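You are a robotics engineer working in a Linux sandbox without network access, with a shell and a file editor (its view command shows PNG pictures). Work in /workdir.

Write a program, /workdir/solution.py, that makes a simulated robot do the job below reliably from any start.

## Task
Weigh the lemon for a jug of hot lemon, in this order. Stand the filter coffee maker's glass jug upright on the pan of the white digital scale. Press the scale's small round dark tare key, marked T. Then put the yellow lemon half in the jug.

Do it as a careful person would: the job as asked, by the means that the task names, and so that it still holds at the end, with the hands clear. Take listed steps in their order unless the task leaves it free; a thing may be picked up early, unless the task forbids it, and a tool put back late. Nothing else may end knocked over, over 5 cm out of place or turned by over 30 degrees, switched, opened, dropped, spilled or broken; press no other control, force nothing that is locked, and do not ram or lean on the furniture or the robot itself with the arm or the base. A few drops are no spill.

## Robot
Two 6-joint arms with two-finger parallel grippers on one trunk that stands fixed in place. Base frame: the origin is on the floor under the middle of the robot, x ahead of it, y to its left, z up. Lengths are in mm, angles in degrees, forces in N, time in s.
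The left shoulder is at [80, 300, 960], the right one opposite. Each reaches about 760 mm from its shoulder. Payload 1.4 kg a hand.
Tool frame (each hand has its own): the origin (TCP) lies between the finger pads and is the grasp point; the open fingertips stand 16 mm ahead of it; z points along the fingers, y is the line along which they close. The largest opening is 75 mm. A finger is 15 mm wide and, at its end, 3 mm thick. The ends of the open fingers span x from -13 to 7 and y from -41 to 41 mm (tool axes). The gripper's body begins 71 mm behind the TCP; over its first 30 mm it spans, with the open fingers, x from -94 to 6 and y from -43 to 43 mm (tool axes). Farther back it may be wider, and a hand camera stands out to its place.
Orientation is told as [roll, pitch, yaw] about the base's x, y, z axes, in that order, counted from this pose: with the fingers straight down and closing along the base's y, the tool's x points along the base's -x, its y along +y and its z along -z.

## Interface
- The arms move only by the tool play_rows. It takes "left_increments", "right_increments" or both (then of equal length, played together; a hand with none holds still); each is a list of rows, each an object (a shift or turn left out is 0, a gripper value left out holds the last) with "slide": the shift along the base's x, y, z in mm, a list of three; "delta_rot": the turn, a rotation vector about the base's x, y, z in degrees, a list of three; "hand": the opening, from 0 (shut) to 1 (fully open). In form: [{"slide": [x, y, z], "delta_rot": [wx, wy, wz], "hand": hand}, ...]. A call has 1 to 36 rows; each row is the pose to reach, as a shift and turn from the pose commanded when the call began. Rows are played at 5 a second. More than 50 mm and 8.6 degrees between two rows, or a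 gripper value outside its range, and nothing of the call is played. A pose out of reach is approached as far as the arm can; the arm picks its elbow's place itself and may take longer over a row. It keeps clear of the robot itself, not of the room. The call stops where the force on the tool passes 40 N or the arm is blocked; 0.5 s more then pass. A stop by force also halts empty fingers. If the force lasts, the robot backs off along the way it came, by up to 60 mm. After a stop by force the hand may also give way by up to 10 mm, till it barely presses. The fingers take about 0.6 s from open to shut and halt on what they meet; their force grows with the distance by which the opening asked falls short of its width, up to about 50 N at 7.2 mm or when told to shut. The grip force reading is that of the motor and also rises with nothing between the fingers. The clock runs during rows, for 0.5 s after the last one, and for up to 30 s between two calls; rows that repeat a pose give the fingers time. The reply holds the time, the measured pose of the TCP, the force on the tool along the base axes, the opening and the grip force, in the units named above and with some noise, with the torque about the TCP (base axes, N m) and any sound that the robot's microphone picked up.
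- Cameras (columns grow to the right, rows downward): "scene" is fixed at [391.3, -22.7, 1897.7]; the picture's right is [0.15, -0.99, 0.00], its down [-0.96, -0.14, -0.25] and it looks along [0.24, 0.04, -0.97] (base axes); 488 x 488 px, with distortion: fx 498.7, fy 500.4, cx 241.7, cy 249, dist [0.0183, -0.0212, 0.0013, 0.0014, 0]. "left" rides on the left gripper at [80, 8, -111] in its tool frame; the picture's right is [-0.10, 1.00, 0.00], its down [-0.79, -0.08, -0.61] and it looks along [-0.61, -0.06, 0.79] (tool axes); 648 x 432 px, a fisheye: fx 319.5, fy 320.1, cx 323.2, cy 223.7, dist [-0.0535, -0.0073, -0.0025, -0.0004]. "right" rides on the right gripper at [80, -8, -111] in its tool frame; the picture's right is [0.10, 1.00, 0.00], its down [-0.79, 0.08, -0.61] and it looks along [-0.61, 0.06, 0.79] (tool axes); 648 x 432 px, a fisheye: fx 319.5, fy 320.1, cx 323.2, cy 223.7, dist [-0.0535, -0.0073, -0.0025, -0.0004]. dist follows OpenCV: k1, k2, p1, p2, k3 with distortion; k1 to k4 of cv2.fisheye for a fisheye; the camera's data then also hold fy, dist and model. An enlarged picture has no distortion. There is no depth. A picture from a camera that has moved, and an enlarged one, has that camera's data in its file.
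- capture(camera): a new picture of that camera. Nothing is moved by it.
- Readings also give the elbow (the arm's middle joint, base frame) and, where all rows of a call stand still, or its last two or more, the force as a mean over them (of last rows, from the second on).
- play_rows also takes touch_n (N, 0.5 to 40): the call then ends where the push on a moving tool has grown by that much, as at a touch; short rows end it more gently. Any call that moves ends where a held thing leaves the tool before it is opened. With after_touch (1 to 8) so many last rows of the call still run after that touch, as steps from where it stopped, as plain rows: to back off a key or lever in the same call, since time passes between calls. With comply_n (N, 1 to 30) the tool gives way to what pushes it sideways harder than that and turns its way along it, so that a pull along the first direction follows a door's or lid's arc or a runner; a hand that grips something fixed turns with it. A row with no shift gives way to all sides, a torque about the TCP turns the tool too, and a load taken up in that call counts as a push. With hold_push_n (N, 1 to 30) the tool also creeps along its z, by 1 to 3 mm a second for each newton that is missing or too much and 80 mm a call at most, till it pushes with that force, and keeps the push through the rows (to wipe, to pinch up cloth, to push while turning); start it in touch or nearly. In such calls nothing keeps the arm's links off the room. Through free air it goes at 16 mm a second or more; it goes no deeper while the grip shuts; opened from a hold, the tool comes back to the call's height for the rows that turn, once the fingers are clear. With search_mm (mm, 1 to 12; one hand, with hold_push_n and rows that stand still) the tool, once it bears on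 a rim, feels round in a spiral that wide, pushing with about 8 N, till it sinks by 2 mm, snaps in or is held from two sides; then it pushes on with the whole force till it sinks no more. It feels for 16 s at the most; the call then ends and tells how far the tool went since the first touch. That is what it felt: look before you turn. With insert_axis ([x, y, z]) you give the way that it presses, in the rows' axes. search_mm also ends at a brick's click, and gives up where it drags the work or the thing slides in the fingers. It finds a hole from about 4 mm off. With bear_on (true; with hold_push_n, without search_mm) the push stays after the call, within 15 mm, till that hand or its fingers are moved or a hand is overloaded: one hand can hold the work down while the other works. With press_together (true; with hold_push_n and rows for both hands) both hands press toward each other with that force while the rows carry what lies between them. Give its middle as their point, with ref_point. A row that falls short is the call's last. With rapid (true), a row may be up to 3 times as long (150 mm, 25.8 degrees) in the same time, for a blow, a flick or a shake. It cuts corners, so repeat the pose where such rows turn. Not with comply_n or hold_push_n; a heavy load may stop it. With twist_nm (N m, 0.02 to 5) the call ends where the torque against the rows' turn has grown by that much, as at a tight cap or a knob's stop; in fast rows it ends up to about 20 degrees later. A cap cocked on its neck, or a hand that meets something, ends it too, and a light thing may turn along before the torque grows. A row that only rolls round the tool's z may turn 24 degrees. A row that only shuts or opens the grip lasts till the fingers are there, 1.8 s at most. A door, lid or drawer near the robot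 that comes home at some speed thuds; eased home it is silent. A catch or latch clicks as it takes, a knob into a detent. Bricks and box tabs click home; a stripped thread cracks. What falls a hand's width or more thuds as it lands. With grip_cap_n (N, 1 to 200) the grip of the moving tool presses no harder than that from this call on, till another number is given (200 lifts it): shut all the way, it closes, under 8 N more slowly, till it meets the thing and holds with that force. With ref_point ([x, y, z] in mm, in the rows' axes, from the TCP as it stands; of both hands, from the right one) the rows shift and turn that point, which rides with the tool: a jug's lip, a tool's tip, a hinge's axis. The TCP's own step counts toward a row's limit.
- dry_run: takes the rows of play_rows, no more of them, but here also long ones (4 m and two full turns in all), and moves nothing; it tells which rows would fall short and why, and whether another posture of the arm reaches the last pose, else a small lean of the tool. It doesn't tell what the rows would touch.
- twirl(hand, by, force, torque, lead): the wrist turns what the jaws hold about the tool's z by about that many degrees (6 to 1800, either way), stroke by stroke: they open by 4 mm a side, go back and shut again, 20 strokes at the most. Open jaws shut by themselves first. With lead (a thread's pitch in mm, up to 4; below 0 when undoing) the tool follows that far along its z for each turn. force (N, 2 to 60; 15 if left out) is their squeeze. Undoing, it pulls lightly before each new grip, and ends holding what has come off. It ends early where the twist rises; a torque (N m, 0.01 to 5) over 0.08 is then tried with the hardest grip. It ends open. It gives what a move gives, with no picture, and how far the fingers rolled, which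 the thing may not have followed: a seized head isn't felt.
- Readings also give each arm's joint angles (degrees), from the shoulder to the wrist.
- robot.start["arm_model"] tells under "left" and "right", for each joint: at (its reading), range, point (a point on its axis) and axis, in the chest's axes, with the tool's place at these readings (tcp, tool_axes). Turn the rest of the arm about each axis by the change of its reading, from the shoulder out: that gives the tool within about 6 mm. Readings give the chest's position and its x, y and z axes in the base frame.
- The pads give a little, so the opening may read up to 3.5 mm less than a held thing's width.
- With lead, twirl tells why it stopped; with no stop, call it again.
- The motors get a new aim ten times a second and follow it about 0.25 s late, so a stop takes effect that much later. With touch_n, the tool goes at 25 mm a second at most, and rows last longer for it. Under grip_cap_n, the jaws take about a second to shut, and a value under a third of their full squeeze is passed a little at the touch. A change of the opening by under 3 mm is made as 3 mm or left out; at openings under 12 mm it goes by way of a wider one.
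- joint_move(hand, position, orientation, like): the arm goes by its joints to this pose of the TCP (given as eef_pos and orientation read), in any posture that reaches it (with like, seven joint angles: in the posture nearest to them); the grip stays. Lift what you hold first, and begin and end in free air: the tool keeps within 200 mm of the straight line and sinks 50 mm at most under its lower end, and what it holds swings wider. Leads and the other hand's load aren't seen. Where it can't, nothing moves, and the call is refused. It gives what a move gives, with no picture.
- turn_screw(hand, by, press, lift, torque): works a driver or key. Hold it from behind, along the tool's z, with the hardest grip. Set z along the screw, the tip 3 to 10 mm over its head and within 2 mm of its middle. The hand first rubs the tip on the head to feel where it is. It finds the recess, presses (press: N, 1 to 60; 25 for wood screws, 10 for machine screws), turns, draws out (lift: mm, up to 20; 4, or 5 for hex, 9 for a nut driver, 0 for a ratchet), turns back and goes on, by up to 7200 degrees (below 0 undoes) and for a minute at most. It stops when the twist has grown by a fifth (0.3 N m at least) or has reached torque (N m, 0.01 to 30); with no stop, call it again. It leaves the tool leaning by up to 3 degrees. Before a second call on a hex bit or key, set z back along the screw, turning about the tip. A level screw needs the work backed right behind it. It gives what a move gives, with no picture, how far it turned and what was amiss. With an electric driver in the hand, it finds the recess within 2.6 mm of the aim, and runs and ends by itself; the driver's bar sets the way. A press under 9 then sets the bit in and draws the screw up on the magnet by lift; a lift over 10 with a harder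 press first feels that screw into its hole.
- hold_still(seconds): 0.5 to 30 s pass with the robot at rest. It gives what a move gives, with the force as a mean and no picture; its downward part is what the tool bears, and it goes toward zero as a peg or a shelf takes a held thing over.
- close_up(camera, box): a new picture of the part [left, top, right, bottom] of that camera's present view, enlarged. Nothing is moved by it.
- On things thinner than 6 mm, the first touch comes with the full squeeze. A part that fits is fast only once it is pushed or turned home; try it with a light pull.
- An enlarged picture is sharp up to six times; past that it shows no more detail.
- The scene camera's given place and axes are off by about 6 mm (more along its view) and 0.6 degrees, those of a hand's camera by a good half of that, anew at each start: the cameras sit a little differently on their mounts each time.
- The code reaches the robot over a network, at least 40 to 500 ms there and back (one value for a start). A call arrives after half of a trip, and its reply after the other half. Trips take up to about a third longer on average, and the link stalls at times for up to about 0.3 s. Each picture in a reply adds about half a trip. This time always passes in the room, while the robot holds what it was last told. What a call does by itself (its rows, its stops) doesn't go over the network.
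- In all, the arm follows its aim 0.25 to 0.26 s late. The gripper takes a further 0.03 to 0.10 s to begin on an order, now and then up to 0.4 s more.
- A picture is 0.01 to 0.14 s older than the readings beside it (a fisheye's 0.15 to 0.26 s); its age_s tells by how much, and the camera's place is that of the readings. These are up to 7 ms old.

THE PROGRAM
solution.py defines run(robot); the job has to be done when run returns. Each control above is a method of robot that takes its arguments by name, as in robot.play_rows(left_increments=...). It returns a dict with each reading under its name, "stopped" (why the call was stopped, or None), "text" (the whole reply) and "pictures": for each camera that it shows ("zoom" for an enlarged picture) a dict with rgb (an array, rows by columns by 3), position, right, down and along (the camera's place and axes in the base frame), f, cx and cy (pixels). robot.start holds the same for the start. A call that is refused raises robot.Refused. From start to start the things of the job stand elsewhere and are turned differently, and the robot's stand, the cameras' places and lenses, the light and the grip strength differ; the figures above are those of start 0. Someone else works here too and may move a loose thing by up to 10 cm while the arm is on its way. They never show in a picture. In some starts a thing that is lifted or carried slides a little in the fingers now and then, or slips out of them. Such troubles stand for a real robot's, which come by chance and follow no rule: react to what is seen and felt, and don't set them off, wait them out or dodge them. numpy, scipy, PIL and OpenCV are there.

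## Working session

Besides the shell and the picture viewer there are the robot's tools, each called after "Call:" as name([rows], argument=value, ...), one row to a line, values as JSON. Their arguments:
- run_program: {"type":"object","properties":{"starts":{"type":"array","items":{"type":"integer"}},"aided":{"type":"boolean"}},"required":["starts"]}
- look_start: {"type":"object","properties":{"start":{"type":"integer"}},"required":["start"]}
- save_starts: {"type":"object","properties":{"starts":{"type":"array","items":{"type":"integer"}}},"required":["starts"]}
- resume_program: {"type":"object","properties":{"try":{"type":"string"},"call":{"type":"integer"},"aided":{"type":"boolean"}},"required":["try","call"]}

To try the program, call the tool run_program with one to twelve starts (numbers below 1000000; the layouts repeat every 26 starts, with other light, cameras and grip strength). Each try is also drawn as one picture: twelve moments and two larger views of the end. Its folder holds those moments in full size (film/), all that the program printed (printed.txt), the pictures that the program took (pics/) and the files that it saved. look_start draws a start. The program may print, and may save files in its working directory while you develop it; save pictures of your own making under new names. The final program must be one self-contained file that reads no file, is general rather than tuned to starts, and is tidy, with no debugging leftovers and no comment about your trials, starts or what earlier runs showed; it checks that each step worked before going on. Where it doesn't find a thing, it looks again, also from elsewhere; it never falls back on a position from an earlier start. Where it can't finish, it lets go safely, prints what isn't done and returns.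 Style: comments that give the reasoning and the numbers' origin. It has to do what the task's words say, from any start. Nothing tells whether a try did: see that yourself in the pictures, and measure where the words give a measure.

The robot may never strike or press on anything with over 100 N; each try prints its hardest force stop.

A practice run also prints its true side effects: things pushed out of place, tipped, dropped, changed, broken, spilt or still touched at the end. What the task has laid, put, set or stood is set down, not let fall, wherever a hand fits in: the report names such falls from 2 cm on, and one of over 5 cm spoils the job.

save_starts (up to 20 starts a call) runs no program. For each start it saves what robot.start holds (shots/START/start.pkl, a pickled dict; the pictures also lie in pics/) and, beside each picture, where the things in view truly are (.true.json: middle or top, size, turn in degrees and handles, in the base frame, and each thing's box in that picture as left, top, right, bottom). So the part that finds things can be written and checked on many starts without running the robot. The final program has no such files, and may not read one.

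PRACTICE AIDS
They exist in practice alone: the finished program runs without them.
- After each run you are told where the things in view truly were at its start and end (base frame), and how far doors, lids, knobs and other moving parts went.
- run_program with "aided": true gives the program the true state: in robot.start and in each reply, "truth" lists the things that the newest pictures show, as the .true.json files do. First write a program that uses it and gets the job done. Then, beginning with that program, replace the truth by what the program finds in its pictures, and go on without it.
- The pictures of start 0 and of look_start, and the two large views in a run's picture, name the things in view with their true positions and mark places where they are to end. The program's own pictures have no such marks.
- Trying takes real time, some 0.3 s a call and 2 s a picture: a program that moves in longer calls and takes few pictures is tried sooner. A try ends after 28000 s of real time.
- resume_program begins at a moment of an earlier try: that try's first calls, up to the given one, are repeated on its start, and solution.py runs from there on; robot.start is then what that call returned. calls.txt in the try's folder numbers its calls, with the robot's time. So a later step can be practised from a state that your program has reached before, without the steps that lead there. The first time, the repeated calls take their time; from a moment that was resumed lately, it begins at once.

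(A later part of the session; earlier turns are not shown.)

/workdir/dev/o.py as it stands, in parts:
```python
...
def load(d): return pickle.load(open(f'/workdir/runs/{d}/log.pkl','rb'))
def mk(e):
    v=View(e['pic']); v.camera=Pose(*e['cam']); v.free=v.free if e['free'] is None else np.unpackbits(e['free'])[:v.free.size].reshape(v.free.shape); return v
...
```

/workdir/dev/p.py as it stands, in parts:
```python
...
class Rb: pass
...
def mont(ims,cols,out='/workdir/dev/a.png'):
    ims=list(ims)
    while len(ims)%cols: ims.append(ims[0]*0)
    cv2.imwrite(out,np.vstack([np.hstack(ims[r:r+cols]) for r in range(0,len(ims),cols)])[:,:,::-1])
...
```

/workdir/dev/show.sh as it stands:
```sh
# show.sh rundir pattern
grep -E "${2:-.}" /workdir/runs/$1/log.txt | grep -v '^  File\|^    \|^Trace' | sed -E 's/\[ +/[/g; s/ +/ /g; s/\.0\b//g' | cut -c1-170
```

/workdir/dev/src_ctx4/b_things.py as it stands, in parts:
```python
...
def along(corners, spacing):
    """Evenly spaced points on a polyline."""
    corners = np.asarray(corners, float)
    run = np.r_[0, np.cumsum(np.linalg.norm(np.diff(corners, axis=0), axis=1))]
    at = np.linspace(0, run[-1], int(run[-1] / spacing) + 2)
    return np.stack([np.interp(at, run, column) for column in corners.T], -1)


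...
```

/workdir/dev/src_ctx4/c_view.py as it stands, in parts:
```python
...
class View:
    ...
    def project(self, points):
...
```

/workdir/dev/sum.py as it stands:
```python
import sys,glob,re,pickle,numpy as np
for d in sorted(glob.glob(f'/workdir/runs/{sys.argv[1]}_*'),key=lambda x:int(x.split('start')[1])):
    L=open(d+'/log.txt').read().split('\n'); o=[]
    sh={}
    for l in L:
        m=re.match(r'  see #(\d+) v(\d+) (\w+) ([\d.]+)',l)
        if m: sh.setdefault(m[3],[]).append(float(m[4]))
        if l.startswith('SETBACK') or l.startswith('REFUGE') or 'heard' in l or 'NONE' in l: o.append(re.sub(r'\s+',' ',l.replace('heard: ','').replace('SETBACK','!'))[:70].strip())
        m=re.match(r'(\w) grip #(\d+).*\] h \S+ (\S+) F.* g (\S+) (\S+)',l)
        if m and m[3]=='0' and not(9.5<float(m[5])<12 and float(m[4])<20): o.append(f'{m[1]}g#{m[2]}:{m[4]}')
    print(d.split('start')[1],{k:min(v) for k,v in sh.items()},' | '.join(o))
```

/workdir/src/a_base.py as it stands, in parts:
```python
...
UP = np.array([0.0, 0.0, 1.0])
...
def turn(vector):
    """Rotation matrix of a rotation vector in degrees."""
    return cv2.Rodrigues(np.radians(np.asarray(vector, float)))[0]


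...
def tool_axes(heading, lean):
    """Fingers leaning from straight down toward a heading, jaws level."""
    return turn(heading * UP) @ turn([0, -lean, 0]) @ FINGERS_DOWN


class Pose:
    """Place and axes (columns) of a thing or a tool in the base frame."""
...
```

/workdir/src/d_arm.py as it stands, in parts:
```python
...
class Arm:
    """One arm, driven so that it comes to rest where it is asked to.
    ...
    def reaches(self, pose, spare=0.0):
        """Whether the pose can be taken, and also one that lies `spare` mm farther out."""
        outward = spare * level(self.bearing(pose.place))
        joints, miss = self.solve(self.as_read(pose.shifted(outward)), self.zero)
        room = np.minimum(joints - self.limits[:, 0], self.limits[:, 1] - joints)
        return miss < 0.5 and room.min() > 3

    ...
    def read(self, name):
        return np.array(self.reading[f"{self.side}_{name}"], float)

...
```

Call:
run_program(starts=[0,1,2,3,6,8,12,19,20,24,25,27], aided=true)

```text
start 0: the program ran to its end; ended at 177 s after 113 calls; force stops 0; side effects: none; picture: runs/021_start0/film.png
truly, at the start (base frame, mm): coffee jug middle [740.0, 251.0, 892.0], turned -168.0 degrees; kitchen scale pan top [678.0, -48.0, 808.0], turned -90.0 degrees; kitchen scale tare button middle [574.0, -103.0, 809.0], slid to -0.0 (shut 0.0, open 2.0); lemon half middle [717.0, -300.0, 803.0], turned 47.0 degrees; corner cupboard second drawer middle [643.0, -250.0, 678.0], slid to 0.0 (shut 0.0, open 266.0); coffee maker switch middle [714.0, 336.0, 814.0], turned to 0.0 degrees (shut 0.0, open 50.0); corner cupboard first drawer middle [643.0, 150.0, 678.0], slid to 0.0 (shut 0.0, open 266.0); kitchen scale middle [660.0, -48.0, 799.0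], turned -90.0 degrees; coffee filter cone middle [764.0, 256.0, 1023.0], turned -148.0 degrees; filter coffee maker middle [789.0, 216.0, 944.0], turned -148.0 degrees
truly, at the end (base frame, mm): coffee jug middle [661.0, -41.0, 872.0], turned 152.0 degrees; kitchen scale pan top [678.0, -48.0, 808.0], turned -90.0 degrees; kitchen scale tare button middle [574.0, -103.0, 809.0], slid to -0.0 (shut 0.0, open 2.0); lemon half middle [684.0, -52.0, 825.0], turned 69.0 degrees; coffee maker switch middle [714.0, 336.0, 814.0], turned to 0.0 degrees (shut 0.0, open 50.0); coffee filter cone middle [764.0, 256.0, 1023.0], turned -148.0 degrees; corner cupboard first drawer middle [643.0, 150.0, 678.0], slid to 0.0 (shut 0.0, open 266.0); filter coffee maker middle [789.0, 216.0, 944.0], turned -148.0 degrees; corner cupboard second drawer middle [643.0, -250.0, 678.0], slid to 0.0 (shut 0.0, open 266.0); kitchen scale middle [660.0, -48.0, 799.0], turned -90.0 degrees; mug middle [783.0, 247.0, 1228.0], turned -170.0 degrees; mug middle [783.0, 132.0, 1228.0], turned -170.0 degrees
truly, parts that move: kitchen scale tare button slides from 0 (shut) to 2 (open) mm: -0 at the start, -0 to 2 on the way, -0 at the end; corner cupboard second drawer slides from 0 (shut) to 266 (open) mm: 0 at the start, 0 to 0 on the way, 0 at the end; coffee maker switch turns from 0 (shut) to 50 (open) degrees: 0 at the start, 0 to 0 on the way, 0 at the end; corner cupboard first drawer slides from 0 (shut) to 266 (open) mm: 0 at the start, 0 to 0 on the way, 0 at the end
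Done: the jug stands on the tared scale, with the lemon in it.

start 1: the program ran to its end; ended at 141 s after 90 calls; force stops 0; side effects: none; picture: runs/021_start1/film.png
truly, at the start (base frame, mm): coffee jug middle [740.0, 251.0, 892.0], turned -168.0 degrees; kitchen scale pan top [606.0, -100.0, 808.0], turned -90.0 degrees; kitchen scale tare button middle [502.0, -155.0, 809.0], slid to -0.0 (shut 0.0, open 2.0); lemon half middle [563.0, -288.0, 803.0], turned -143.0 degrees; kitchen scale middle [588.0, -100.0, 799.0], turned -90.0 degrees; corner cupboard second drawer middle [643.0, -250.0, 678.0], slid to 0.0 (shut 0.0, open 266.0); coffee maker switch middle [714.0, 336.0, 814.0], turned to 0.0 degrees (shut 0.0, open 50.0); corner cupboard first drawer middle [643.0, 150.0, 678.0], slid to 0.0 (shut 0.0, open 266.0); coffee filter cone middle [764.0, 256.0, 1023.0], turned -148.0 degrees; filter coffee maker middle [789.0, 216.0, 944.0], turned -148.0 degrees
truly, at the end (base frame, mm): coffee jug middle [590.0, -89.0, 872.0], turned 144.0 degrees; kitchen scale pan top [606.0, -100.0, 808.0], turned -90.0 degrees; kitchen scale tare button middle [502.0, -155.0, 809.0], slid to -0.0 (shut 0.0, open 2.0); lemon half middle [607.0, -105.0, 825.0], turned -123.0 degrees; coffee maker switch middle [714.0, 336.0, 814.0], turned to 0.0 degrees (shut 0.0, open 50.0); coffee filter cone middle [764.0, 256.0, 1023.0], turned -148.0 degrees; kitchen scale middle [588.0, -100.0, 799.0], turned -90.0 degrees; corner cupboard first drawer middle [643.0, 150.0, 678.0], slid to 0.0 (shut 0.0, open 266.0); filter coffee maker middle [789.0, 216.0, 944.0], turned -148.0 degrees; corner cupboard second drawer middle [643.0, -250.0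, 678.0], slid to 0.0 (shut 0.0, open 266.0); mug middle [783.0, 247.0, 1228.0], turned -170.0 degrees; mug middle [783.0, 132.0, 1228.0], turned -170.0 degrees
truly, parts that move: kitchen scale tare button slides from 0 (shut) to 2 (open) mm: -0 at the start, -0 to 2 on the way, -0 at the end; corner cupboard second drawer slides from 0 (shut) to 266 (open) mm: 0 at the start, 0 to 0 on the way, 0 at the end; coffee maker switch turns from 0 (shut) to 50 (open) degrees: 0 at the start, 0 to 0 on the way, 0 at the end; corner cupboard first drawer slides from 0 (shut) to 266 (open) mm: 0 at the start, 0 to 0 on the way, 0 at the end
Done: the jug stands on the tared scale, with the lemon in it.

start 2: the program ran to its end; ended at 140 s after 93 calls; force stops 0; side effects: none; picture: runs/021_start2/film.png
truly, at the start (base frame, mm): coffee jug middle [740.0, 251.0, 892.0], turned -168.0 degrees; kitchen scale pan top [678.0, -147.0, 808.0], turned -90.0 degrees; kitchen scale tare button middle [574.0, -202.0, 809.0], slid to -0.0 (shut 0.0, open 2.0); lemon half middle [644.0, -383.0, 803.0], turned -22.0 degrees; kitchen scale middle [660.0, -147.0, 799.0], turned -90.0 degrees; corner cupboard second drawer middle [643.0, -250.0, 678.0], slid to 0.0 (shut 0.0, open 266.0); coffee maker switch middle [714.0, 336.0, 814.0], turned to 0.0 degrees (shut 0.0, open 50.0); corner cupboard first drawer middle [643.0, 150.0, 678.0], slid to 0.0 (shut 0.0, open 266.0); coffee filter cone middle [764.0, 256.0, 1023.0], turned -148.0 degrees; filter coffee maker middle [789.0, 216.0, 944.0], turned -148.0 degrees
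truly, at the end (base frame, mm): coffee jug middle [661.0, -136.0, 872.0], turned 143.0 degrees; kitchen scale pan top [678.0, -147.0, 808.0], turned -90.0 degrees; kitchen scale tare button middle [574.0, -202.0, 809.0], slid to -0.0 (shut 0.0, open 2.0); lemon half middle [678.0, -151.0, 825.0], turned 0.0 degrees; coffee filter cone middle [764.0, 256.0, 1023.0], turned -148.0 degrees; coffee maker switch middle [714.0, 336.0, 814.0], turned to 0.0 degrees (shut 0.0, open 50.0); kitchen scale middle [660.0, -147.0, 799.0], turned -90.0 degrees; corner cupboard first drawer middle [643.0, 150.0, 678.0], slid to 0.0 (shut 0.0, open 266.0); filter coffee maker middle [789.0, 216.0, 944.0], turned -148.0 degrees; corner cupboard second drawer middle [643.0, -250.0, 678.0], slid to 0.0 (shut 0.0, open 266.0); mug middle [783.0, 247.0, 1228.0], turned -170.0 degrees; mug middle [783.0, 132.0, 1228.0], turned -170.0 degrees
truly, parts that move: kitchen scale tare button slides from 0 (shut) to 2 (open) mm: -0 at the start, -0 to 2 on the way, -0 at the end; corner cupboard second drawer slides from 0 (shut) to 266 (open) mm: 0 at the start, 0 to 0 on the way, 0 at the end; coffee maker switch turns from 0 (shut) to 50 (open) degrees: 0 at the start, 0 to 0 on the way, 0 at the end; corner cupboard first drawer slides from 0 (shut) to 266 (open) mm: 0 at the start, 0 to 0 on the way, 0 at the end
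Done: the jug stands on the tared scale, with the lemon in it.

start 3: the program ran to its end; ended at 134 s after 105 calls; force stops 0; side effects: none; picture: runs/021_start3/film.png
truly, at the start (base frame, mm): coffee jug middle [690.0, 251.0, 892.0], turned -168.0 degrees; kitchen scale pan top [628.0, -190.0, 808.0], turned -90.0 degrees; kitchen scale tare button middle [524.0, -245.0, 809.0], slid to -0.0 (shut 0.0, open 2.0); lemon half middle [710.0, -395.0, 803.0], turned 178.0 degrees; kitchen scale middle [610.0, -190.0, 799.0], turned -90.0 degrees; coffee maker switch middle [664.0, 336.0, 814.0], turned to 0.0 degrees (shut 0.0, open 50.0); corner cupboard second drawer middle [593.0, -250.0, 678.0], slid to 0.0 (shut 0.0, open 266.0); corner cupboard first drawer middle [593.0, 150.0, 678.0], slid to 0.0 (shut 0.0, open 266.0); coffee filter cone middle [714.0, 256.0, 1023.0], turned -148.0 degrees; filter coffee maker middle [739.0, 216.0, 944.0], turned -148.0 degrees
truly, at the end (base frame, mm): coffee jug middle [614.0, -178.0, 872.0], turned 140.0 degrees; kitchen scale pan top [628.0, -190.0, 808.0], turned -90.0 degrees; kitchen scale tare button middle [524.0, -245.0, 809.0], slid to -0.0 (shut 0.0, open 2.0); lemon half middle [781.0, -364.0, 803.0], turned 176.0 degrees; coffee maker switch middle [664.0, 336.0, 814.0], turned to 0.0 degrees (shut 0.0, open 50.0); coffee filter cone middle [714.0, 256.0, 1023.0], turned -148.0 degrees; kitchen scale middle [610.0, -190.0, 799.0], turned -90.0 degrees; filter coffee maker middle [739.0, 216.0, 944.0], turned -148.0 degrees; corner cupboard first drawer middle [593.0, 150.0, 678.0], slid to 0.0 (shut 0.0, open 266.0); corner cupboard second drawer middle [593.0, -250.0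, 678.0], slid to 0.0 (shut 0.0, open 266.0); mug middle [733.0, 247.0, 1228.0], turned -170.0 degrees; mug middle [733.0, 132.0, 1228.0], turned -170.0 degrees
truly, parts that move: kitchen scale tare button slides from 0 (shut) to 2 (open) mm: -0 at the start, -0 to 2 on the way, -0 at the end; coffee maker switch turns from 0 (shut) to 50 (open) degrees: 0 at the start, 0 to 0 on the way, 0 at the end; corner cupboard second drawer slides from 0 (shut) to 266 (open) mm: 0 at the start, 0 to 0 on the way, 0 at the end; corner cupboard first drawer slides from 0 (shut) to 266 (open) mm: 0 at the start, 0 to 0 on the way, 0 at the end
Setback in putting the lemon in the jug: the lemon isn't seen where it should be
Setback in putting the lemon in the jug: the lemon is out of reach
Setback in putting the lemon in the jug: the lemon is out of reach
Setback in putting the lemon in the jug: the lemon is out of reach
Setback in putting the lemon in the jug: the lemon is out of reach
Setback in putting the lemon in the jug: the lemon is out of reach
Setback in putting the lemon in the jug: the lemon is out of reach
Setback in putting the lemon in the jug: the lemon is out of reach
Not done: putting the lemon in the jug

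start 6: the program ran to its end; ended at 143 s after 92 calls; force stops 0; side effects: coffee jug tipped; picture: runs/021_start6/film.png
truly, at the start (base frame, mm): coffee jug middle [790.0, 251.0, 892.0], turned -168.0 degrees; kitchen scale pan top [698.0, -100.0, 808.0], turned -90.0 degrees; kitchen scale tare button middle [594.0, -155.0, 809.0], slid to -0.0 (shut 0.0, open 2.0); lemon half middle [603.0, -258.0, 803.0], turned -89.0 degrees; kitchen scale middle [680.0, -100.0, 799.0], turned -90.0 degrees; corner cupboard second drawer middle [693.0, -250.0, 678.0], slid to 0.0 (shut 0.0, open 266.0); coffee maker switch middle [764.0, 336.0, 814.0], turned to 0.0 degrees (shut 0.0, open 50.0); corner cupboard first drawer middle [693.0, 150.0, 678.0], slid to 0.0 (shut 0.0, open 266.0); coffee filter cone middle [814.0, 256.0, 1023.0], turned -148.0 degrees
truly, at the end (base frame, mm): coffee jug middle [624.0, 243.0, 839.0], turned 88.0 degrees; kitchen scale pan top [698.0, -100.0, 808.0], turned -90.0 degrees; kitchen scale tare button middle [594.0, -155.0, 809.0], slid to -0.0 (shut 0.0, open 2.0); lemon half middle [603.0, -258.0, 803.0], turned -89.0 degrees; coffee filter cone middle [814.0, 256.0, 1023.0], turned -148.0 degrees; coffee maker switch middle [764.0, 336.0, 814.0], turned to 0.0 degrees (shut 0.0, open 50.0); kitchen scale middle [680.0, -100.0, 799.0], turned -90.0 degrees; corner cupboard first drawer middle [693.0, 150.0, 678.0], slid to 0.0 (shut 0.0, open 266.0); corner cupboard second drawer middle [693.0, -250.0, 678.0], slid to 0.0 (shut 0.0, open 266.0); filter coffee maker middle [839.0, 216.0, 944.0], turned -148.0 degrees
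truly, parts that move: kitchen scale tare button slides from 0 (shut) to 2 (open) mm: -0 at the start, -0 to -0 on the way, -0 at the end; corner cupboard second drawer slides from 0 (shut) to 266 (open) mm: 0 at the start, 0 to 0 on the way, 0 at the end; coffee maker switch turns from 0 (shut) to 50 (open) degrees: 0 at the start, 0 to 0 on the way, 0 at the end; corner cupboard first drawer slides from 0 (shut) to 266 (open) mm: 0 at the start, 0 to 0 on the way, 0 at the end
Setback in standing the jug on the scale: the jug isn't seen where it should be
Setback in standing the jug on the scale: the jug isn't seen where it should be
Setback in standing the jug on the scale: the jug isn't seen where it should be
Setback in standing the jug on the scale: the jug isn't seen where it should be
Setback in standing the jug on the scale: the jug isn't seen where it should be
Setback in standing the jug on the scale: the jug isn't seen where it should be
Setback in standing the jug on the scale: the jug isn't seen where it should be
Setback in standing the jug on the scale: the jug isn't seen where it should be
Not done: standing the jug on the scale, pressing the tare key, putting the lemon in the jug

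start 8: the program ran to its end; ended at 128 s after 93 calls; force stops 0; side effects: none; picture: runs/021_start8/film.png
truly, at the start (base frame, mm): coffee jug middle [690.0, 251.0, 892.0], turned -168.0 degrees; kitchen scale pan top [678.0, -100.0, 808.0], turned -90.0 degrees; kitchen scale tare button middle [574.0, -155.0, 809.0], slid to -0.0 (shut 0.0, open 2.0); lemon half middle [548.0, -249.0, 803.0], turned 99.0 degrees; coffee maker switch middle [664.0, 336.0, 814.0], turned to 0.0 degrees (shut 0.0, open 50.0); corner cupboard second drawer middle [593.0, -250.0, 678.0], slid to 0.0 (shut 0.0, open 266.0); corner cupboard first drawer middle [593.0, 150.0, 678.0], slid to 0.0 (shut 0.0, open 266.0); kitchen scale middle [660.0, -100.0, 799.0], turned -90.0 degrees; coffee filter cone middle [714.0, 256.0, 1023.0], turned -148.0 degrees; filter coffee maker middle [739.0, 216.0, 944.0], turned -148.0 degrees
truly, at the end (base frame, mm): coffee jug middle [663.0, -91.0, 872.0], turned 149.0 degrees; kitchen scale pan top [678.0, -100.0, 808.0], turned -90.0 degrees; kitchen scale tare button middle [574.0, -155.0, 809.0], slid to -0.0 (shut 0.0, open 2.0); lemon half middle [680.0, -104.0, 825.0], turned 110.0 degrees; coffee filter cone middle [714.0, 256.0, 1023.0], turned -148.0 degrees; coffee maker switch middle [664.0, 336.0, 814.0], turned to 0.0 degrees (shut 0.0, open 50.0); filter coffee maker middle [739.0, 216.0, 944.0], turned -148.0 degrees; corner cupboard first drawer middle [593.0, 150.0, 678.0], slid to 0.0 (shut 0.0, open 266.0); corner cupboard second drawer middle [593.0, -250.0, 678.0], slid to 0.0 (shut 0.0, open 266.0); kitchen scale middle [660.0, -100.0, 799.0], turned -90.0 degrees; mug middle [733.0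, 247.0, 1228.0], turned -170.0 degrees; mug middle [733.0, 132.0, 1228.0], turned -170.0 degrees; mug middle [733.0, 17.0, 1228.0], turned -170.0 degrees
truly, parts that move: kitchen scale tare button slides from 0 (shut) to 2 (open) mm: -0 at the start, -0 to 2 on the way, -0 at the end; coffee maker switch turns from 0 (shut) to 50 (open) degrees: 0 at the start, 0 to 0 on the way, 0 at the end; corner cupboard second drawer slides from 0 (shut) to 266 (open) mm: 0 at the start, 0 to 0 on the way, 0 at the end; corner cupboard first drawer slides from 0 (shut) to 266 (open) mm: 0 at the start, 0 to 0 on the way, 0 at the end
Done: the jug stands on the tared scale, with the lemon in it.

start 12: the program ran to its end; ended at 150 s after 102 calls; force stops 0; side effects: none; picture: runs/021_start12/film.png
truly, at the start (base frame, mm): coffee jug middle [690.0, 251.0, 892.0], turned -168.0 degrees; kitchen scale pan top [628.0, -42.0, 808.0], turned -90.0 degrees; kitchen scale tare button middle [524.0, -97.0, 809.0], slid to -0.0 (shut 0.0, open 2.0); lemon half middle [711.0, -194.0, 803.0], turned -110.0 degrees; coffee maker switch middle [664.0, 336.0, 814.0], turned to 0.0 degrees (shut 0.0, open 50.0); corner cupboard second drawer middle [593.0, -250.0, 678.0], slid to 0.0 (shut 0.0, open 266.0); corner cupboard first drawer middle [593.0, 150.0, 678.0], slid to 0.0 (shut 0.0, open 266.0); kitchen scale middle [610.0, -42.0, 799.0], turned -90.0 degrees; coffee filter cone middle [714.0, 256.0, 1023.0], turned -148.0 degrees; filter coffee maker middle [739.0, 216.0, 944.0], turned -148.0 degrees
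truly, at the end (base frame, mm): coffee jug middle [612.0, -33.0, 872.0], turned 149.0 degrees; kitchen scale pan top [628.0, -42.0, 808.0], turned -90.0 degrees; kitchen scale tare button middle [524.0, -97.0, 809.0], slid to -0.0 (shut 0.0, open 2.0); lemon half middle [632.0, -49.0, 825.0], turned -96.0 degrees; coffee filter cone middle [714.0, 256.0, 1023.0], turned -148.0 degrees; coffee maker switch middle [664.0, 336.0, 814.0], turned to 0.0 degrees (shut 0.0, open 50.0); filter coffee maker middle [739.0, 216.0, 944.0], turned -148.0 degrees; corner cupboard second drawer middle [593.0, -250.0, 678.0], slid to 0.0 (shut 0.0, open 266.0); corner cupboard first drawer middle [593.0, 150.0, 678.0], slid to 0.0 (shut 0.0, open 266.0); kitchen scale middle [610.0, -42.0, 799.0], turned -90.0 degrees; mug middle [733.0, 247.0, 1228.0], turned -170.0 degrees; mug middle [733.0, 132.0, 1228.0], turned -170.0 degrees; mug middle [733.0, 17.0, 1228.0], turned -170.0 degrees
truly, parts that move: kitchen scale tare button slides from 0 (shut) to 2 (open) mm: -0 at the start, -0 to 2 on the way, -0 at the end; coffee maker switch turns from 0 (shut) to 50 (open) degrees: 0 at the start, 0 to 0 on the way, 0 at the end; corner cupboard second drawer slides from 0 (shut) to 266 (open) mm: 0 at the start, 0 to 0 on the way, 0 at the end; corner cupboard first drawer slides from 0 (shut) to 266 (open) mm: 0 at the start, 0 to 0 on the way, 0 at the end
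Done: the jug stands on the tared scale, with the lemon in it.

start 19: the program ran to its end; ended at 131 s after 104 calls; force stops 0; side effects: none; picture: runs/021_start19/film.png
truly, at the start (base frame, mm): coffee jug middle [740.0, 251.0, 892.0], turned -168.0 degrees; kitchen scale pan top [614.0, -100.0, 808.0], turned -90.0 degrees; kitchen scale tare button middle [510.0, -155.0, 809.0], slid to -0.0 (shut 0.0, open 2.0); lemon half middle [721.0, -284.0, 803.0], turned 99.0 degrees; kitchen scale middle [596.0, -100.0, 799.0], turned -90.0 degrees; corner cupboard second drawer middle [643.0, -250.0, 678.0], slid to 0.0 (shut 0.0, open 266.0); coffee maker switch middle [714.0, 336.0, 814.0], turned to 0.0 degrees (shut 0.0, open 50.0); corner cupboard first drawer middle [643.0, 150.0, 678.0], slid to 0.0 (shut 0.0, open 266.0); coffee filter cone middle [764.0, 256.0, 1023.0], turned -148.0 degrees; filter coffee maker middle [789.0, 216.0, 944.0], turned -148.0 degrees
truly, at the end (base frame, mm): coffee jug middle [597.0, -87.0, 872.0], turned 145.0 degrees; kitchen scale pan top [614.0, -100.0, 808.0], turned -90.0 degrees; kitchen scale tare button middle [510.0, -155.0, 809.0], slid to -0.0 (shut 0.0, open 2.0); lemon half middle [614.0, -102.0, 825.0], turned 117.0 degrees; coffee filter cone middle [764.0, 256.0, 1023.0], turned -148.0 degrees; coffee maker switch middle [714.0, 336.0, 814.0], turned to 0.0 degrees (shut 0.0, open 50.0); kitchen scale middle [596.0, -100.0, 799.0], turned -90.0 degrees; corner cupboard first drawer middle [643.0, 150.0, 678.0], slid to 0.0 (shut 0.0, open 266.0); filter coffee maker middle [789.0, 216.0, 944.0], turned -148.0 degrees; corner cupboard second drawer middle [643.0, -250.0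, 678.0], slid to 0.0 (shut 0.0, open 266.0); mug middle [783.0, 247.0, 1228.0], turned -170.0 degrees; mug middle [783.0, 132.0, 1228.0], turned -170.0 degrees
truly, parts that move: kitchen scale tare button slides from 0 (shut) to 2 (open) mm: -0 at the start, -0 to 2 on the way, -0 at the end; corner cupboard second drawer slides from 0 (shut) to 266 (open) mm: 0 at the start, 0 to 0 on the way, 0 at the end; coffee maker switch turns from 0 (shut) to 50 (open) degrees: 0 at the start, 0 to 0 on the way, 0 at the end; corner cupboard first drawer slides from 0 (shut) to 266 (open) mm: 0 at the start, 0 to 0 on the way, 0 at the end
Done: the jug stands on the tared scale, with the lemon in it.

start 20: the program ran to its end; ended at 142 s after 117 calls; force stops 0; side effects: none; picture: runs/021_start20/film.png
truly, at the start (base frame, mm): coffee jug middle [740.0, 201.0, 892.0], turned -168.0 degrees; kitchen scale pan top [678.0, -302.0, 808.0], turned -90.0 degrees; kitchen scale tare button middle [574.0, -357.0, 809.0], slid to -0.0 (shut 0.0, open 2.0); lemon half middle [560.0, -447.0, 803.0], turned -170.0 degrees; kitchen scale middle [660.0, -302.0, 799.0], turned -90.0 degrees; corner cupboard second drawer middle [643.0, -300.0, 678.0], slid to 0.0 (shut 0.0, open 266.0); coffee maker switch middle [714.0, 286.0, 814.0], turned to 0.0 degrees (shut 0.0, open 50.0); corner cupboard first drawer middle [643.0, 100.0, 678.0], slid to 0.0 (shut 0.0, open 266.0); coffee filter cone middle [764.0, 206.0, 1023.0], turned -148.0 degrees; filter coffee maker middle [789.0, 166.0, 944.0], turned -148.0 degrees
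truly, at the end (base frame, mm): coffee jug middle [661.0, -294.0, 872.0], turned 152.0 degrees; kitchen scale pan top [678.0, -302.0, 808.0], turned -90.0 degrees; kitchen scale tare button middle [574.0, -357.0, 809.0], slid to -0.0 (shut 0.0, open 2.0); lemon half middle [685.0, -304.0, 825.0], turned -136.0 degrees; coffee maker switch middle [714.0, 286.0, 814.0], turned to 0.0 degrees (shut 0.0, open 50.0); kitchen scale middle [660.0, -302.0, 799.0], turned -90.0 degrees; coffee filter cone middle [764.0, 206.0, 1023.0], turned -148.0 degrees; filter coffee maker middle [789.0, 166.0, 944.0], turned -148.0 degrees; corner cupboard second drawer middle [643.0, -300.0, 678.0], slid to 0.0 (shut 0.0, open 266.0); corner cupboard first drawer middle [643.0, 100.0, 678.0], slid to 0.0 (shut 0.0, open 266.0); mug middle [783.0, 197.0, 1228.0], turned -170.0 degrees
truly, parts that move: kitchen scale tare button slides from 0 (shut) to 2 (open) mm: -0 at the start, -0 to 2 on the way, -0 at the end; corner cupboard second drawer slides from 0 (shut) to 266 (open) mm: 0 at the start, 0 to 0 on the way, 0 at the end; coffee maker switch turns from 0 (shut) to 50 (open) degrees: 0 at the start, 0 to 0 on the way, 0 at the end; corner cupboard first drawer slides from 0 (shut) to 266 (open) mm: 0 at the start, 0 to 0 on the way, 0 at the end
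Done: the jug stands on the tared scale, with the lemon in it.

start 24: the program ran to its end; ended at 116 s after 95 calls; force stops 0; side effects: none; picture: runs/021_start24/film.png
truly, at the start (base frame, mm): coffee jug middle [740.0, 251.0, 892.0], turned -168.0 degrees; kitchen scale pan top [635.0, -100.0, 808.0], turned -90.0 degrees; kitchen scale tare button middle [531.0, -155.0, 809.0], slid to -0.0 (shut 0.0, open 2.0); lemon half middle [551.0, -233.0, 803.0], turned 108.0 degrees; kitchen scale middle [617.0, -100.0, 799.0], turned -90.0 degrees; corner cupboard second drawer middle [643.0, -250.0, 678.0], slid to 0.0 (shut 0.0, open 266.0); coffee maker switch middle [714.0, 336.0, 814.0], turned to 0.0 degrees (shut 0.0, open 50.0); corner cupboard first drawer middle [643.0, 150.0, 678.0], slid to 0.0 (shut 0.0, open 266.0); coffee filter cone middle [764.0, 256.0, 1023.0], turned -148.0 degrees; filter coffee maker middle [789.0, 216.0, 944.0], turned -148.0 degrees
truly, at the end (base frame, mm): coffee jug middle [621.0, -91.0, 872.0], turned 145.0 degrees; kitchen scale pan top [635.0, -100.0, 808.0], turned -90.0 degrees; kitchen scale tare button middle [531.0, -155.0, 809.0], slid to -0.0 (shut 0.0, open 2.0); lemon half middle [638.0, -106.0, 825.0], turned 89.0 degrees; coffee filter cone middle [764.0, 256.0, 1023.0], turned -148.0 degrees; coffee maker switch middle [714.0, 336.0, 814.0], turned to 0.0 degrees (shut 0.0, open 50.0); kitchen scale middle [617.0, -100.0, 799.0], turned -90.0 degrees; corner cupboard first drawer middle [643.0, 150.0, 678.0], slid to 0.0 (shut 0.0, open 266.0); filter coffee maker middle [789.0, 216.0, 944.0], turned -148.0 degrees; corner cupboard second drawer middle [643.0, -250.0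, 678.0], slid to 0.0 (shut 0.0, open 266.0); mug middle [783.0, 247.0, 1228.0], turned -170.0 degrees; mug middle [783.0, 132.0, 1228.0], turned -170.0 degrees
truly, parts that move: kitchen scale tare button slides from 0 (shut) to 2 (open) mm: -0 at the start, -0 to 2 on the way, -0 at the end; corner cupboard second drawer slides from 0 (shut) to 266 (open) mm: 0 at the start, 0 to 0 on the way, 0 at the end; coffee maker switch turns from 0 (shut) to 50 (open) degrees: 0 at the start, 0 to 0 on the way, 0 at the end; corner cupboard first drawer slides from 0 (shut) to 266 (open) mm: 0 at the start, 0 to 0 on the way, 0 at the end
Done: the jug stands on the tared scale, with the lemon in it.

start 25: the program ran to its end; ended at 107 s after 83 calls; force stops 0; side effects: none; picture: runs/021_start25/film.png
truly, at the start (base frame, mm): coffee jug middle [790.0, 201.0, 892.0], turned -168.0 degrees; kitchen scale pan top [728.0, -241.0, 808.0], turned -90.0 degrees; kitchen scale tare button middle [624.0, -296.0, 809.0], slid to -0.0 (shut 0.0, open 2.0); lemon half middle [700.0, -385.0, 803.0], turned -12.0 degrees; kitchen scale middle [710.0, -241.0, 799.0], turned -90.0 degrees; corner cupboard second drawer middle [693.0, -300.0, 678.0], slid to 0.0 (shut 0.0, open 266.0); coffee maker switch middle [764.0, 286.0, 814.0], turned to 0.0 degrees (shut 0.0, open 50.0); corner cupboard first drawer middle [693.0, 100.0, 678.0], slid to 0.0 (shut 0.0, open 266.0); coffee filter cone middle [814.0, 206.0, 1023.0], turned -148.0 degrees
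truly, at the end (base frame, mm): coffee jug middle [665.0, 6.0, 854.0], turned 154.0 degrees; kitchen scale pan top [728.0, -241.0, 808.0], turned -90.0 degrees; kitchen scale tare button middle [624.0, -296.0, 809.0], slid to -0.0 (shut 0.0, open 2.0); lemon half middle [700.0, -385.0, 803.0], turned -12.0 degrees; coffee maker switch middle [764.0, 286.0, 814.0], turned to 0.0 degrees (shut 0.0, open 50.0); corner cupboard first drawer middle [693.0, 100.0, 678.0], slid to 0.0 (shut 0.0, open 266.0); coffee filter cone middle [814.0, 206.0, 1023.0], turned -148.0 degrees; filter coffee maker middle [839.0, 166.0, 944.0], turned -148.0 degrees; kitchen scale middle [710.0, -241.0, 799.0], turned -90.0 degrees
truly, parts that move: kitchen scale tare button slides from 0 (shut) to 2 (open) mm: -0 at the start, -0 to -0 on the way, -0 at the end; corner cupboard second drawer slides from 0 (shut) to 266 (open) mm: 0 at the start, 0 to 0 on the way, 0 at the end; coffee maker switch turns from 0 (shut) to 50 (open) degrees: 0 at the start, 0 to 0 on the way, 0 at the end; corner cupboard first drawer slides from 0 (shut) to 266 (open) mm: 0 at the start, 0 to 0 on the way, 0 at the end
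Setback in standing the jug on the scale: the arm fell short
Setback in letting go: the arm fell short
Setback in letting go: the arm fell short
Setback in letting go: the arm fell short
Setback in standing the jug on the scale: the arm fell short
Setback in letting go: the arm fell short
Setback in letting go: the arm fell short
Setback in letting go: the arm fell short
Setback in standing the jug on the scale: the arm fell short
Setback in letting go: the arm fell short
Setback in letting go: the arm fell short
Setback in letting go: the arm fell short
Setback in standing the jug on the scale: the arm fell short
Setback in letting go: the arm fell short
Setback in letting go: the arm fell short
Setback in letting go: the arm fell short
Setback in standing the jug on the scale: the arm fell short
Setback in letting go: the arm fell short
Setback in letting go: the arm fell short
Setback in letting go: the arm fell short
Setback in standing the jug on the scale: the arm fell short
Setback in letting go: the arm fell short
Setback in letting go: the arm fell short
Setback in letting go: the arm fell short
Setback in standing the jug on the scale: the arm fell short
Setback in letting go: the arm fell short
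Setback in letting go: the arm fell short
Setback in letting go: the arm fell short
Setback in standing the jug on the scale: the arm fell short
Setback in letting go: the arm fell short
Setback in letting go: the arm fell short
Setback in letting go: the arm fell short
Not done: standing the jug on the scale, pressing the tare key, putting the lemon in the jug

start 27: the program ran to its end; ended at 168 s after 115 calls; force stops 0; side effects: none; picture: runs/021_start27/film.png
truly, at the start (base frame, mm): coffee jug middle [740.0, 251.0, 892.0], turned -168.0 degrees; kitchen scale pan top [606.0, -100.0, 808.0], turned -90.0 degrees; kitchen scale tare button middle [502.0, -155.0, 809.0], slid to -0.0 (shut 0.0, open 2.0); lemon half middle [563.0, -288.0, 803.0], turned -143.0 degrees; kitchen scale middle [588.0, -100.0, 799.0], turned -90.0 degrees; corner cupboard second drawer middle [643.0, -250.0, 678.0], slid to 0.0 (shut 0.0, open 266.0); coffee maker switch middle [714.0, 336.0, 814.0], turned to 0.0 degrees (shut 0.0, open 50.0); corner cupboard first drawer middle [643.0, 150.0, 678.0], slid to 0.0 (shut 0.0, open 266.0); coffee filter cone middle [764.0, 256.0, 1023.0], turned -148.0 degrees; filter coffee maker middle [789.0, 216.0, 944.0], turned -148.0 degrees
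truly, at the end (base frame, mm): coffee jug middle [590.0, -89.0, 872.0], turned 144.0 degrees; kitchen scale pan top [606.0, -100.0, 808.0], turned -90.0 degrees; kitchen scale tare button middle [502.0, -155.0, 809.0], slid to -0.0 (shut 0.0, open 2.0); lemon half middle [608.0, -107.0, 825.0], turned -124.0 degrees; coffee maker switch middle [714.0, 336.0, 814.0], turned to 0.0 degrees (shut 0.0, open 50.0); coffee filter cone middle [764.0, 256.0, 1023.0], turned -148.0 degrees; kitchen scale middle [588.0, -100.0, 799.0], turned -90.0 degrees; corner cupboard first drawer middle [643.0, 150.0, 678.0], slid to 0.0 (shut 0.0, open 266.0); filter coffee maker middle [789.0, 216.0, 944.0], turned -148.0 degrees; corner cupboard second drawer middle [643.0, -250.0, 678.0], slid to 0.0 (shut 0.0, open 266.0); mug middle [783.0, 247.0, 1228.0], turned -170.0 degrees; mug middle [783.0, 132.0, 1228.0], turned -170.0 degrees
truly, parts that move: kitchen scale tare button slides from 0 (shut) to 2 (open) mm: -0 at the start, -0 to 2 on the way, -0 at the end; corner cupboard second drawer slides from 0 (shut) to 266 (open) mm: 0 at the start, 0 to 0 on the way, 0 at the end; coffee maker switch turns from 0 (shut) to 50 (open) degrees: 0 at the start, 0 to 0 on the way, 0 at the end; corner cupboard first drawer slides from 0 (shut) to 266 (open) mm: 0 at the start, 0 to 0 on the way, 0 at the end
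Setback in putting the lemon in the jug: stopped in row 1 (right hand): the held thing left the tool; the commanded pose is now the measured one
Done: the jug stands on the tared scale, with the lemon in it.
```

```bash
cd /workdir
python dev/sum.py 021 | cut -c1-520; sh dev/show.sh 021_start6 | sed -n 14,42p | cut -c1-150; sh dev/show.sh 021_start25 | grep -m1 -B7 -A3 "out of reach"; grep -m2 "out of reach" runs/021_start25/log.txt
```

```text
0 {'fingers': 0.51, 'scale': 0.61, 'jug': 0.37, 'lemon': 0.76} lg#20:12.5 | REFUGE [ 0.6 88.5 20.9] [ 0.6 171. -18. ] | lg#33:12.8 | lg#47:12.5 | 77 click | rg#96:48.6
1 {'fingers': 0.47, 'scale': 0.62, 'jug': 0.44, 'lemon': 0.77} lg#17:12.6 | 54 click | rg#73:49.0 | 82 thud
2 {'fingers': 0.51, 'scale': 0.64, 'jug': 0.51, 'lemon': 0.8} lg#17:12.4 | lg#37:12.9 | 56 click | rg#75:48.8
3 {'fingers': 0.5, 'scale': 0.64, 'jug': 0.47, 'lemon': 0.05} lg#20:12.5 | 60 click | see #74 v38 lemon 0.05 [ 713.7 -401.2 809.6] h 0.7 tilt 0.5 true [781 | ! the lemon isn't seen where it should be | ! the lemon is out of reach | ! the lemon is out of reach | ! the lemon is out of reach | ! the lemon is out of reach | ! the lemon is out of reach | ! the lemon is out of reach | ! the lemon is out of reach
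6 {'fingers': 0.54, 'scale': 0.79, 'jug': 0.2} lg#17:12.4 | REFUGE [ 13.5 330.8 16.1] [ 13.5 330.8 -18. ] | see #30 v9 jug 0.20 [679.8 220.5 809. ] h -42.3 tilt 2.1 true [605.9 | ! the jug isn't seen where it should be | see #36 v11 jug 0.22 [698.4 266.8 808.3] h -39.0 tilt 1.2 true [605.9 | see #38 v13 jug 0.32 [819.7 -45.2 876.4] h -39.1 tilt 1.6 true [605.9 | ! the jug isn't seen where it should be | see #46 v16 jug 0.30 [818.6 -44.8 871.9] h -38.9 tilt 2.0 true [605.9 | ! the jug isn't seen where it should be |
8 {'fingers': 0.55, 'scale': 0.67, 'jug': 0.47, 'lemon': 0.79} lg#17:12.5 | 55 click | rg#74:49.1
12 {'fingers': 0.39, 'scale': 0.61, 'jug': 0.4, 'lemon': 0.76} lg#20:12.6 | 57 click | rg#83:48.6 | 94 thud
19 {'fingers': 0.48, 'scale': 0.61, 'jug': 0.44, 'lemon': 0.69} lg#17:12.6 | 56 click | rg#87:48.5 | 96 thud
20 {'fingers': 0.46, 'scale': 0.62, 'jug': 0.41, 'lemon': 0.82} lg#17:12.9 | rg#48:12.5 | rg#62:12.9 | 81 click | rg#100:48.4 | 109 thud
24 {'fingers': 0.62, 'scale': 0.57, 'jug': 0.45, 'lemon': 0.52} lg#20:12.6 | lg#40:13.2 | 59 click | rg#78:48.6 | 87 thud
25 {'fingers': 0.53, 'scale': 0.69, 'jug': 0.46} lg#17:12.5 | ! the arm fell short | ! the arm fell short | ! the arm fell short | ! the arm fell short | ! the arm fell short | ! the arm fell short | ! the arm fell short | ! the arm fell short | ! the arm fell short | ! the arm fell short | ! the arm fell short | ! the arm fell short | ! the arm fell short | ! the arm fell short | ! the arm fell short | ! the arm fell short | ! the arm fell short | ! the arm fell short | ! the arm fell short | ! the arm fell short 
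27 {'fingers': 0.44, 'scale': 0.62, 'jug': 0.49, 'lemon': 0.73} lg#17:12.4 | 55 click | rg#74:49.4 | ! stopped in row 1 (right hand): the held thing left the tool; the com | rg#96:49.4 | 107 thud
l move #16 t18.2 [745.9 244.2 886. ] h 11 err [0.4 -0.4 0.5] [-0.2 0.3 -0.2] F [-4. 0.1 1.4] g 75 0
l settle #16 t18.2 [745.9 244.2 886. ] h 11 err [0.4 -0.4 0.5] [-0.2 0.3 -0.2] F [-4. 0.1 1.4] g 75 0
l grip #17 t19.8 [746.1 244.4 885.5] h 11 0 F [-5.8 0.8 1.7] g 12.4 58.2
l move #18 t21.4 [746.4 245.2 890.6] h 11 err [0.3 0.8 -2.9] [-0.1 0.3 -0. ] F [0.3 0. -5.5] g 12.4 58
l move #19 t24.2 [618.8 218.1 905.9] h 11 err [6.5 -0.8 12.4] [-0.5 -2.8 0.3] F [5.5 -0.9 -3.9] g 14.3 57.9
l move #20 t26.9 [637.7 278.4 907.4] h -32 err [13. 2.1 26.4] [0.5 -5.4 -0.4] F [-5.1 -0.3 -0.2] g 14.3 58.4
 see #21 v7 jug 0.47 [712.7 240.8 816.5] h -32.5 tilt 6.3 true [701. 240.4] z [818, 961] h -31 tilt 7 
 see #21 v8 scale 0.79 [675.7 -100.8 815.7] h -2.4 tilt 3.2 true [680, -100, 799] -90 tilt 0 
 REL [22.9 342.3 19. ] tilt 7.7 true [21. 340.4] low 10 mid 17 tilt 7
REFUGE [13.5 330.8 16.1] [13.5 330.8 -18. ]
l move #22 t28.9 [644.5 277.5 911.5] h -32 err [7.9 -0.1 17.4] [0.1 -3.3 -0.1] F [-5.9 0. -0.7] g 14.3 58.2
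l move #23 t31.9 [650.9 273.4 903.3] h -33 err [14. -2.9 34.1] [-0. -6.8 -1.2] F [-0.4 0.4 2.9] g 14.3 57.5
l grip #24 t33.2 [648.8 274.1 899.4] h -33 0 F [-3.2 0.6 2.4] g 15 10
l move #25 t35.8 [644.4 269. 892.6] h -34 err [7.5 -7.1 26.5] [-0.3 -4.8 -2.1] F [-4.9 -1.2 5.3] g 15.1 10.2
l grip #27 t38.3 [642.4 266.9 891. ] h -34 75 F [1.6 -0.2 0.6] g 75 0.1
l move #28 t40.1 [600.5 293.3 901.7] h -35 err [-2.3 -0.8 -3.1] [-0.1 0.6 -0.1] F [3.7 0.8 -2.5] g 75 0.2
l move #29 t41.6 [543.5 329.6 911.2] h -33 err [-1.4 0.7 -0.8] [-0.2 0. 0. ] F [2.3 0.6 -0.4] g 75 0.1
 see #30 v9 jug 0.20 [679.8 220.5 809. ] h -42.3 tilt 2.1 true [605.9 221. ] z [738, 940] h -102 tilt 88 NONE
SETBACK the jug isn't seen where it should be
l move #31 t43.5 [497.1 358.3 930.2] h -33 err [-0.7 -0.5 -0.7] [-0. 0.1 -0.1] F [3.2 0.4 -1. ] g 75 0
l move #32 t45.7 [459.6 249.2 969.2] h -0 err [-0.4 -0.8 -0.8] [0.2 0.1 -0.2] F [0.4 0.3 -2.2] g 75 0.2
l go_by_joints #33 t46.6 [459.9 250. 969.2] h -0 err [-0.1 0. -0.8] [0.2 0.1 -0.1] F [-3.1 -0.1 -1.6] g 75 0.1
 see #34 v10 scale 0.82 [684.5 -106.1 818.5] h 0.1 tilt 0 true [680, -100, 799] -90 tilt 0 
l move #35 t49.8 [460.1 250.4 971.2] h -0 err [0.1 0.4 1.2] [0. -0.3 -0.2] F [1.9 -0.5 0.4] g 75 0.1
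 see #36 v11 jug 0.22 [698.4 266.8 808.3] h -39 tilt 1.2 true [605.9 221. ] z [738, 940] h -102 tilt 88 NONE
 see #36 v12 jug 0.38 [772. -21.8 871.1] h -35.8 tilt 0.1 true [605.9 221. ] z [738, 940] h -102 tilt 88 
l move #37 t55.7 [620.5 88.8 992.2] h -36 err [1. 0.5 -0.7] [0. 0.3 0.1] F [-7.8 3.1 -0.6] g 75 0.1
 see #38 v13 jug 0.32 [819.7 -45.2 876.4] h -39.1 tilt 1.6 true [605.9 221. ] z [738, 940] h -102 tilt 88 NONE
SETBACK the jug isn't seen where it should be
l move #34 t45.8 [512.3 77.6 933.1] h -27 err [-1.2 -0.4 -1.9] [0. -0. 0.2] F [4.1 -2.5 -2.5] g 75 0.1
 see #35 v12 jug 0.57 [678.9 -9.4 804.6] h -27.1 tilt 0.7 true [687. -4.7] z [790, 918] h -26 tilt 0 
 see #35 v13 scale 0.75 [694.2 -240.4 825.5] h -1.8 tilt 1 true [710, -241, 799] -90 tilt 0 
 REL [-23.1 230.4 -19.7] tilt 0.8 true [-23. 236.3] low -18 mid -18 tilt 0
l move #36 t48 [445.4 111.1 960.1] h -27 err [0.1 -0.6 -0.4] [-0.1 0. 0. ] F [3.6 -2.8 -1.2] g 75 0.1
l move #37 t50 [459.7 249.3 969. ] h -0 err [-0.3 -0.7 -1. ] [-0. -0.3 -0.2] F [0.1 -0.5 -2.2] g 75 0
l go_by_joints #38 t50.9 [458.6 248.7 967.6] h -0 err [-1.4 -1.3 -2.4] [0.1 0.2 -0.3] F [-2.3 1. -1. ] g 75 0
 39 right hand out of reach, approached as far as the arm can: row 17 (row 17: the arm would meet the other arm; short by 12 mm and 1 degrees)
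SETBACK the arm fell short
r move #39 t55 [501.8 43.3 931.4] h -24 err [-8.8 -32. 5.5] [0.9 2. 2.5] F [-3.4 -5. 0.4] g 75 0
 40 right hand out of reach, approached as far as the arm can: row 3 (row 3: the arm would meet the other arm; short by 6 mm and 0 degrees)
   39 right hand out of reach, approached as far as the arm can: row 17 (row 17: the arm would meet the other arm; short by 12.0 mm and 1.0 degrees)
   40 right hand out of reach, approached as far as the arm can: row 3 (row 3: the arm would meet the other arm; short by 6.0 mm and 0.0 degrees)
```

```bash
cd /workdir && sh dev/show.sh 021_start25 | sed -n '22,44p' | grep -v see | cut -c1-130; ls runs/020_start18/pics | grep png | tail -12 | tr '\n' ' '; python - <<'E'
exec(open('/workdir/dev/o.py').read())
st,V,M=load('020_start18')
ims=[]
for i in 41,42:
    v=mk(V[i]); im=(255*(v.rgb/255)**.7).astype(np.uint8)
    for z,c in (790,(255,0,0)),(830,(0,255,0)),(870,(0,0,255)):
        for u in v.project(along([[450,-535,z],[950,-535,z]],12)): cv2.circle(im,tuple(int(x) for x in u),1,c,-1)
    ims.append(im[::-1,::-1].copy())
mont(ims,2)
r=Rb(); r.start=st; a=Arm(r,'right')
for lean in 50,55,60,65,70,75,80,85:
    ax=tool_axes(0,lean)@turn(90*UP); tip=np.array([0,41,10.])*[1,np.sign(-ax[2,1]),1]
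    print(lean,max(R for R in range(600,830,2) if a.reaches(Pose(np.array([60+R,-300,815])-ax@tip,ax))),ax[:,0].round(1),end='; ')
E
```

```text
 REL [-31.4 380.3 10.4] tilt 1.6 true [-32.4 417.4] low 9 mid 12 tilt 2
l move #22 t30.7 [606. 109.4 891.6] h -27 err [-0.9 -2.1 1.6] [0. -0.4 -0.1] F [-4.7 2.3 -2.1] g 12.5 51
 REL [-22.1 276.7 1. ] tilt 3 true [-27. 319.3] low -3 mid -2 tilt 1
l move #24 t33.4 [612. 24.3 892.8] h -28 err [1. -1.6 2.6] [-0.3 -0.5 -0.4] F [-5.6 2.5 -1.6] g 12.5 51.8
 REL [-7.9 185.3 5.1] tilt 6.6 true [-20. 235.3] low -3 mid -2 tilt 1
l move #26 t35.1 [608.3 25.7 888.3] h -27 err [-0. -0.4 -0.3] [-0.3 -0.3 -0.1] F [4.1 -1.2 -4.4] g 12.5 51
 REL [-11.8 187.4 0. ] tilt 6.3 true [-24. 237.3] low -10 mid -8 tilt 1
l move #28 t37.4 [608.9 24.5 876.4] h -27 err [0.4 -1.6 3.8] [-0.4 -0.9 0. ] F [-0.6 0.5 0. ] g 12.5 50.7
l grip #29 t38.7 [609.4 24.8 876.5] h -27 0 F [-0.2 -0.9 0.4] g 13 10.9
l move #30 t39.8 [609.8 26. 876.4] h -27 err [1.3 -0. 1.8] [-0.1 -0.5 0.1] F [-0.4 0.6 -2.2] g 13 10.6
l grip #32 t42.2 [609.8 25.7 875.9] h -27 75 F [-0.9 1.3 0.1] g 75 0
l move #33 t44.1 [566.3 47.1 888.8] h -27 err [-1.5 -0. -3.8] [0.2 0.5 -0. ] F [3.7 -2.4 -2.3] g 75 0.1
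l move #34 t45.8 [512.3 77.6 933.1] h -27 err [-1.2 -0.4 -1.9] [0. -0. 0.2] F [4.1 -2.5 -2.5] g 75 0.1
 REL [-23.1 230.4 -19.7] tilt 0.8 true [-23. 236.3] low -18 mid -18 tilt 0
l move #36 t48 [445.4 111.1 960.1] h -27 err [0.1 -0.6 -0.4] [-0.1 0. 0. ] F [3.6 -2.8 -1.2] g 75 0.1
l move #37 t50 [459.7 249.3 969. ] h -0 err [-0.3 -0.7 -1. ] [-0. -0.3 -0.2] F [0.1 -0.5 -2.2] g 75 0
l go_by_joints #38 t50.9 [458.6 248.7 967.6] h -0 err [-1.4 -1.3 -2.4] [0.1 0.2 -0.3] F [-2.3 1. -1. ] g 75 0
 39 right hand out of reach, approached as far as the arm can: row 17 (row 17: the arm would meet the other arm; short by 12 mm an
110_zoom.png 112_right.png 114_right.png 117_right.png 120_right.png 123_right.png 130_right.png 132_right.png 144_scene.png 145_zoom.png 146_scene.png 147_zoom.png 50 696 [-0.  1. -0.]; 55 714 [-0.  1. -0.]; 60 728 [-0.  1. -0.]; 65 742 [-0.  1. -0.]; 70 754 [-0.  1. -0.]; 75 762 [-0.  1. -0.]; 80 768 [-0.  1. -0.]; 85 772 [-0.  1. -0.]; 
```

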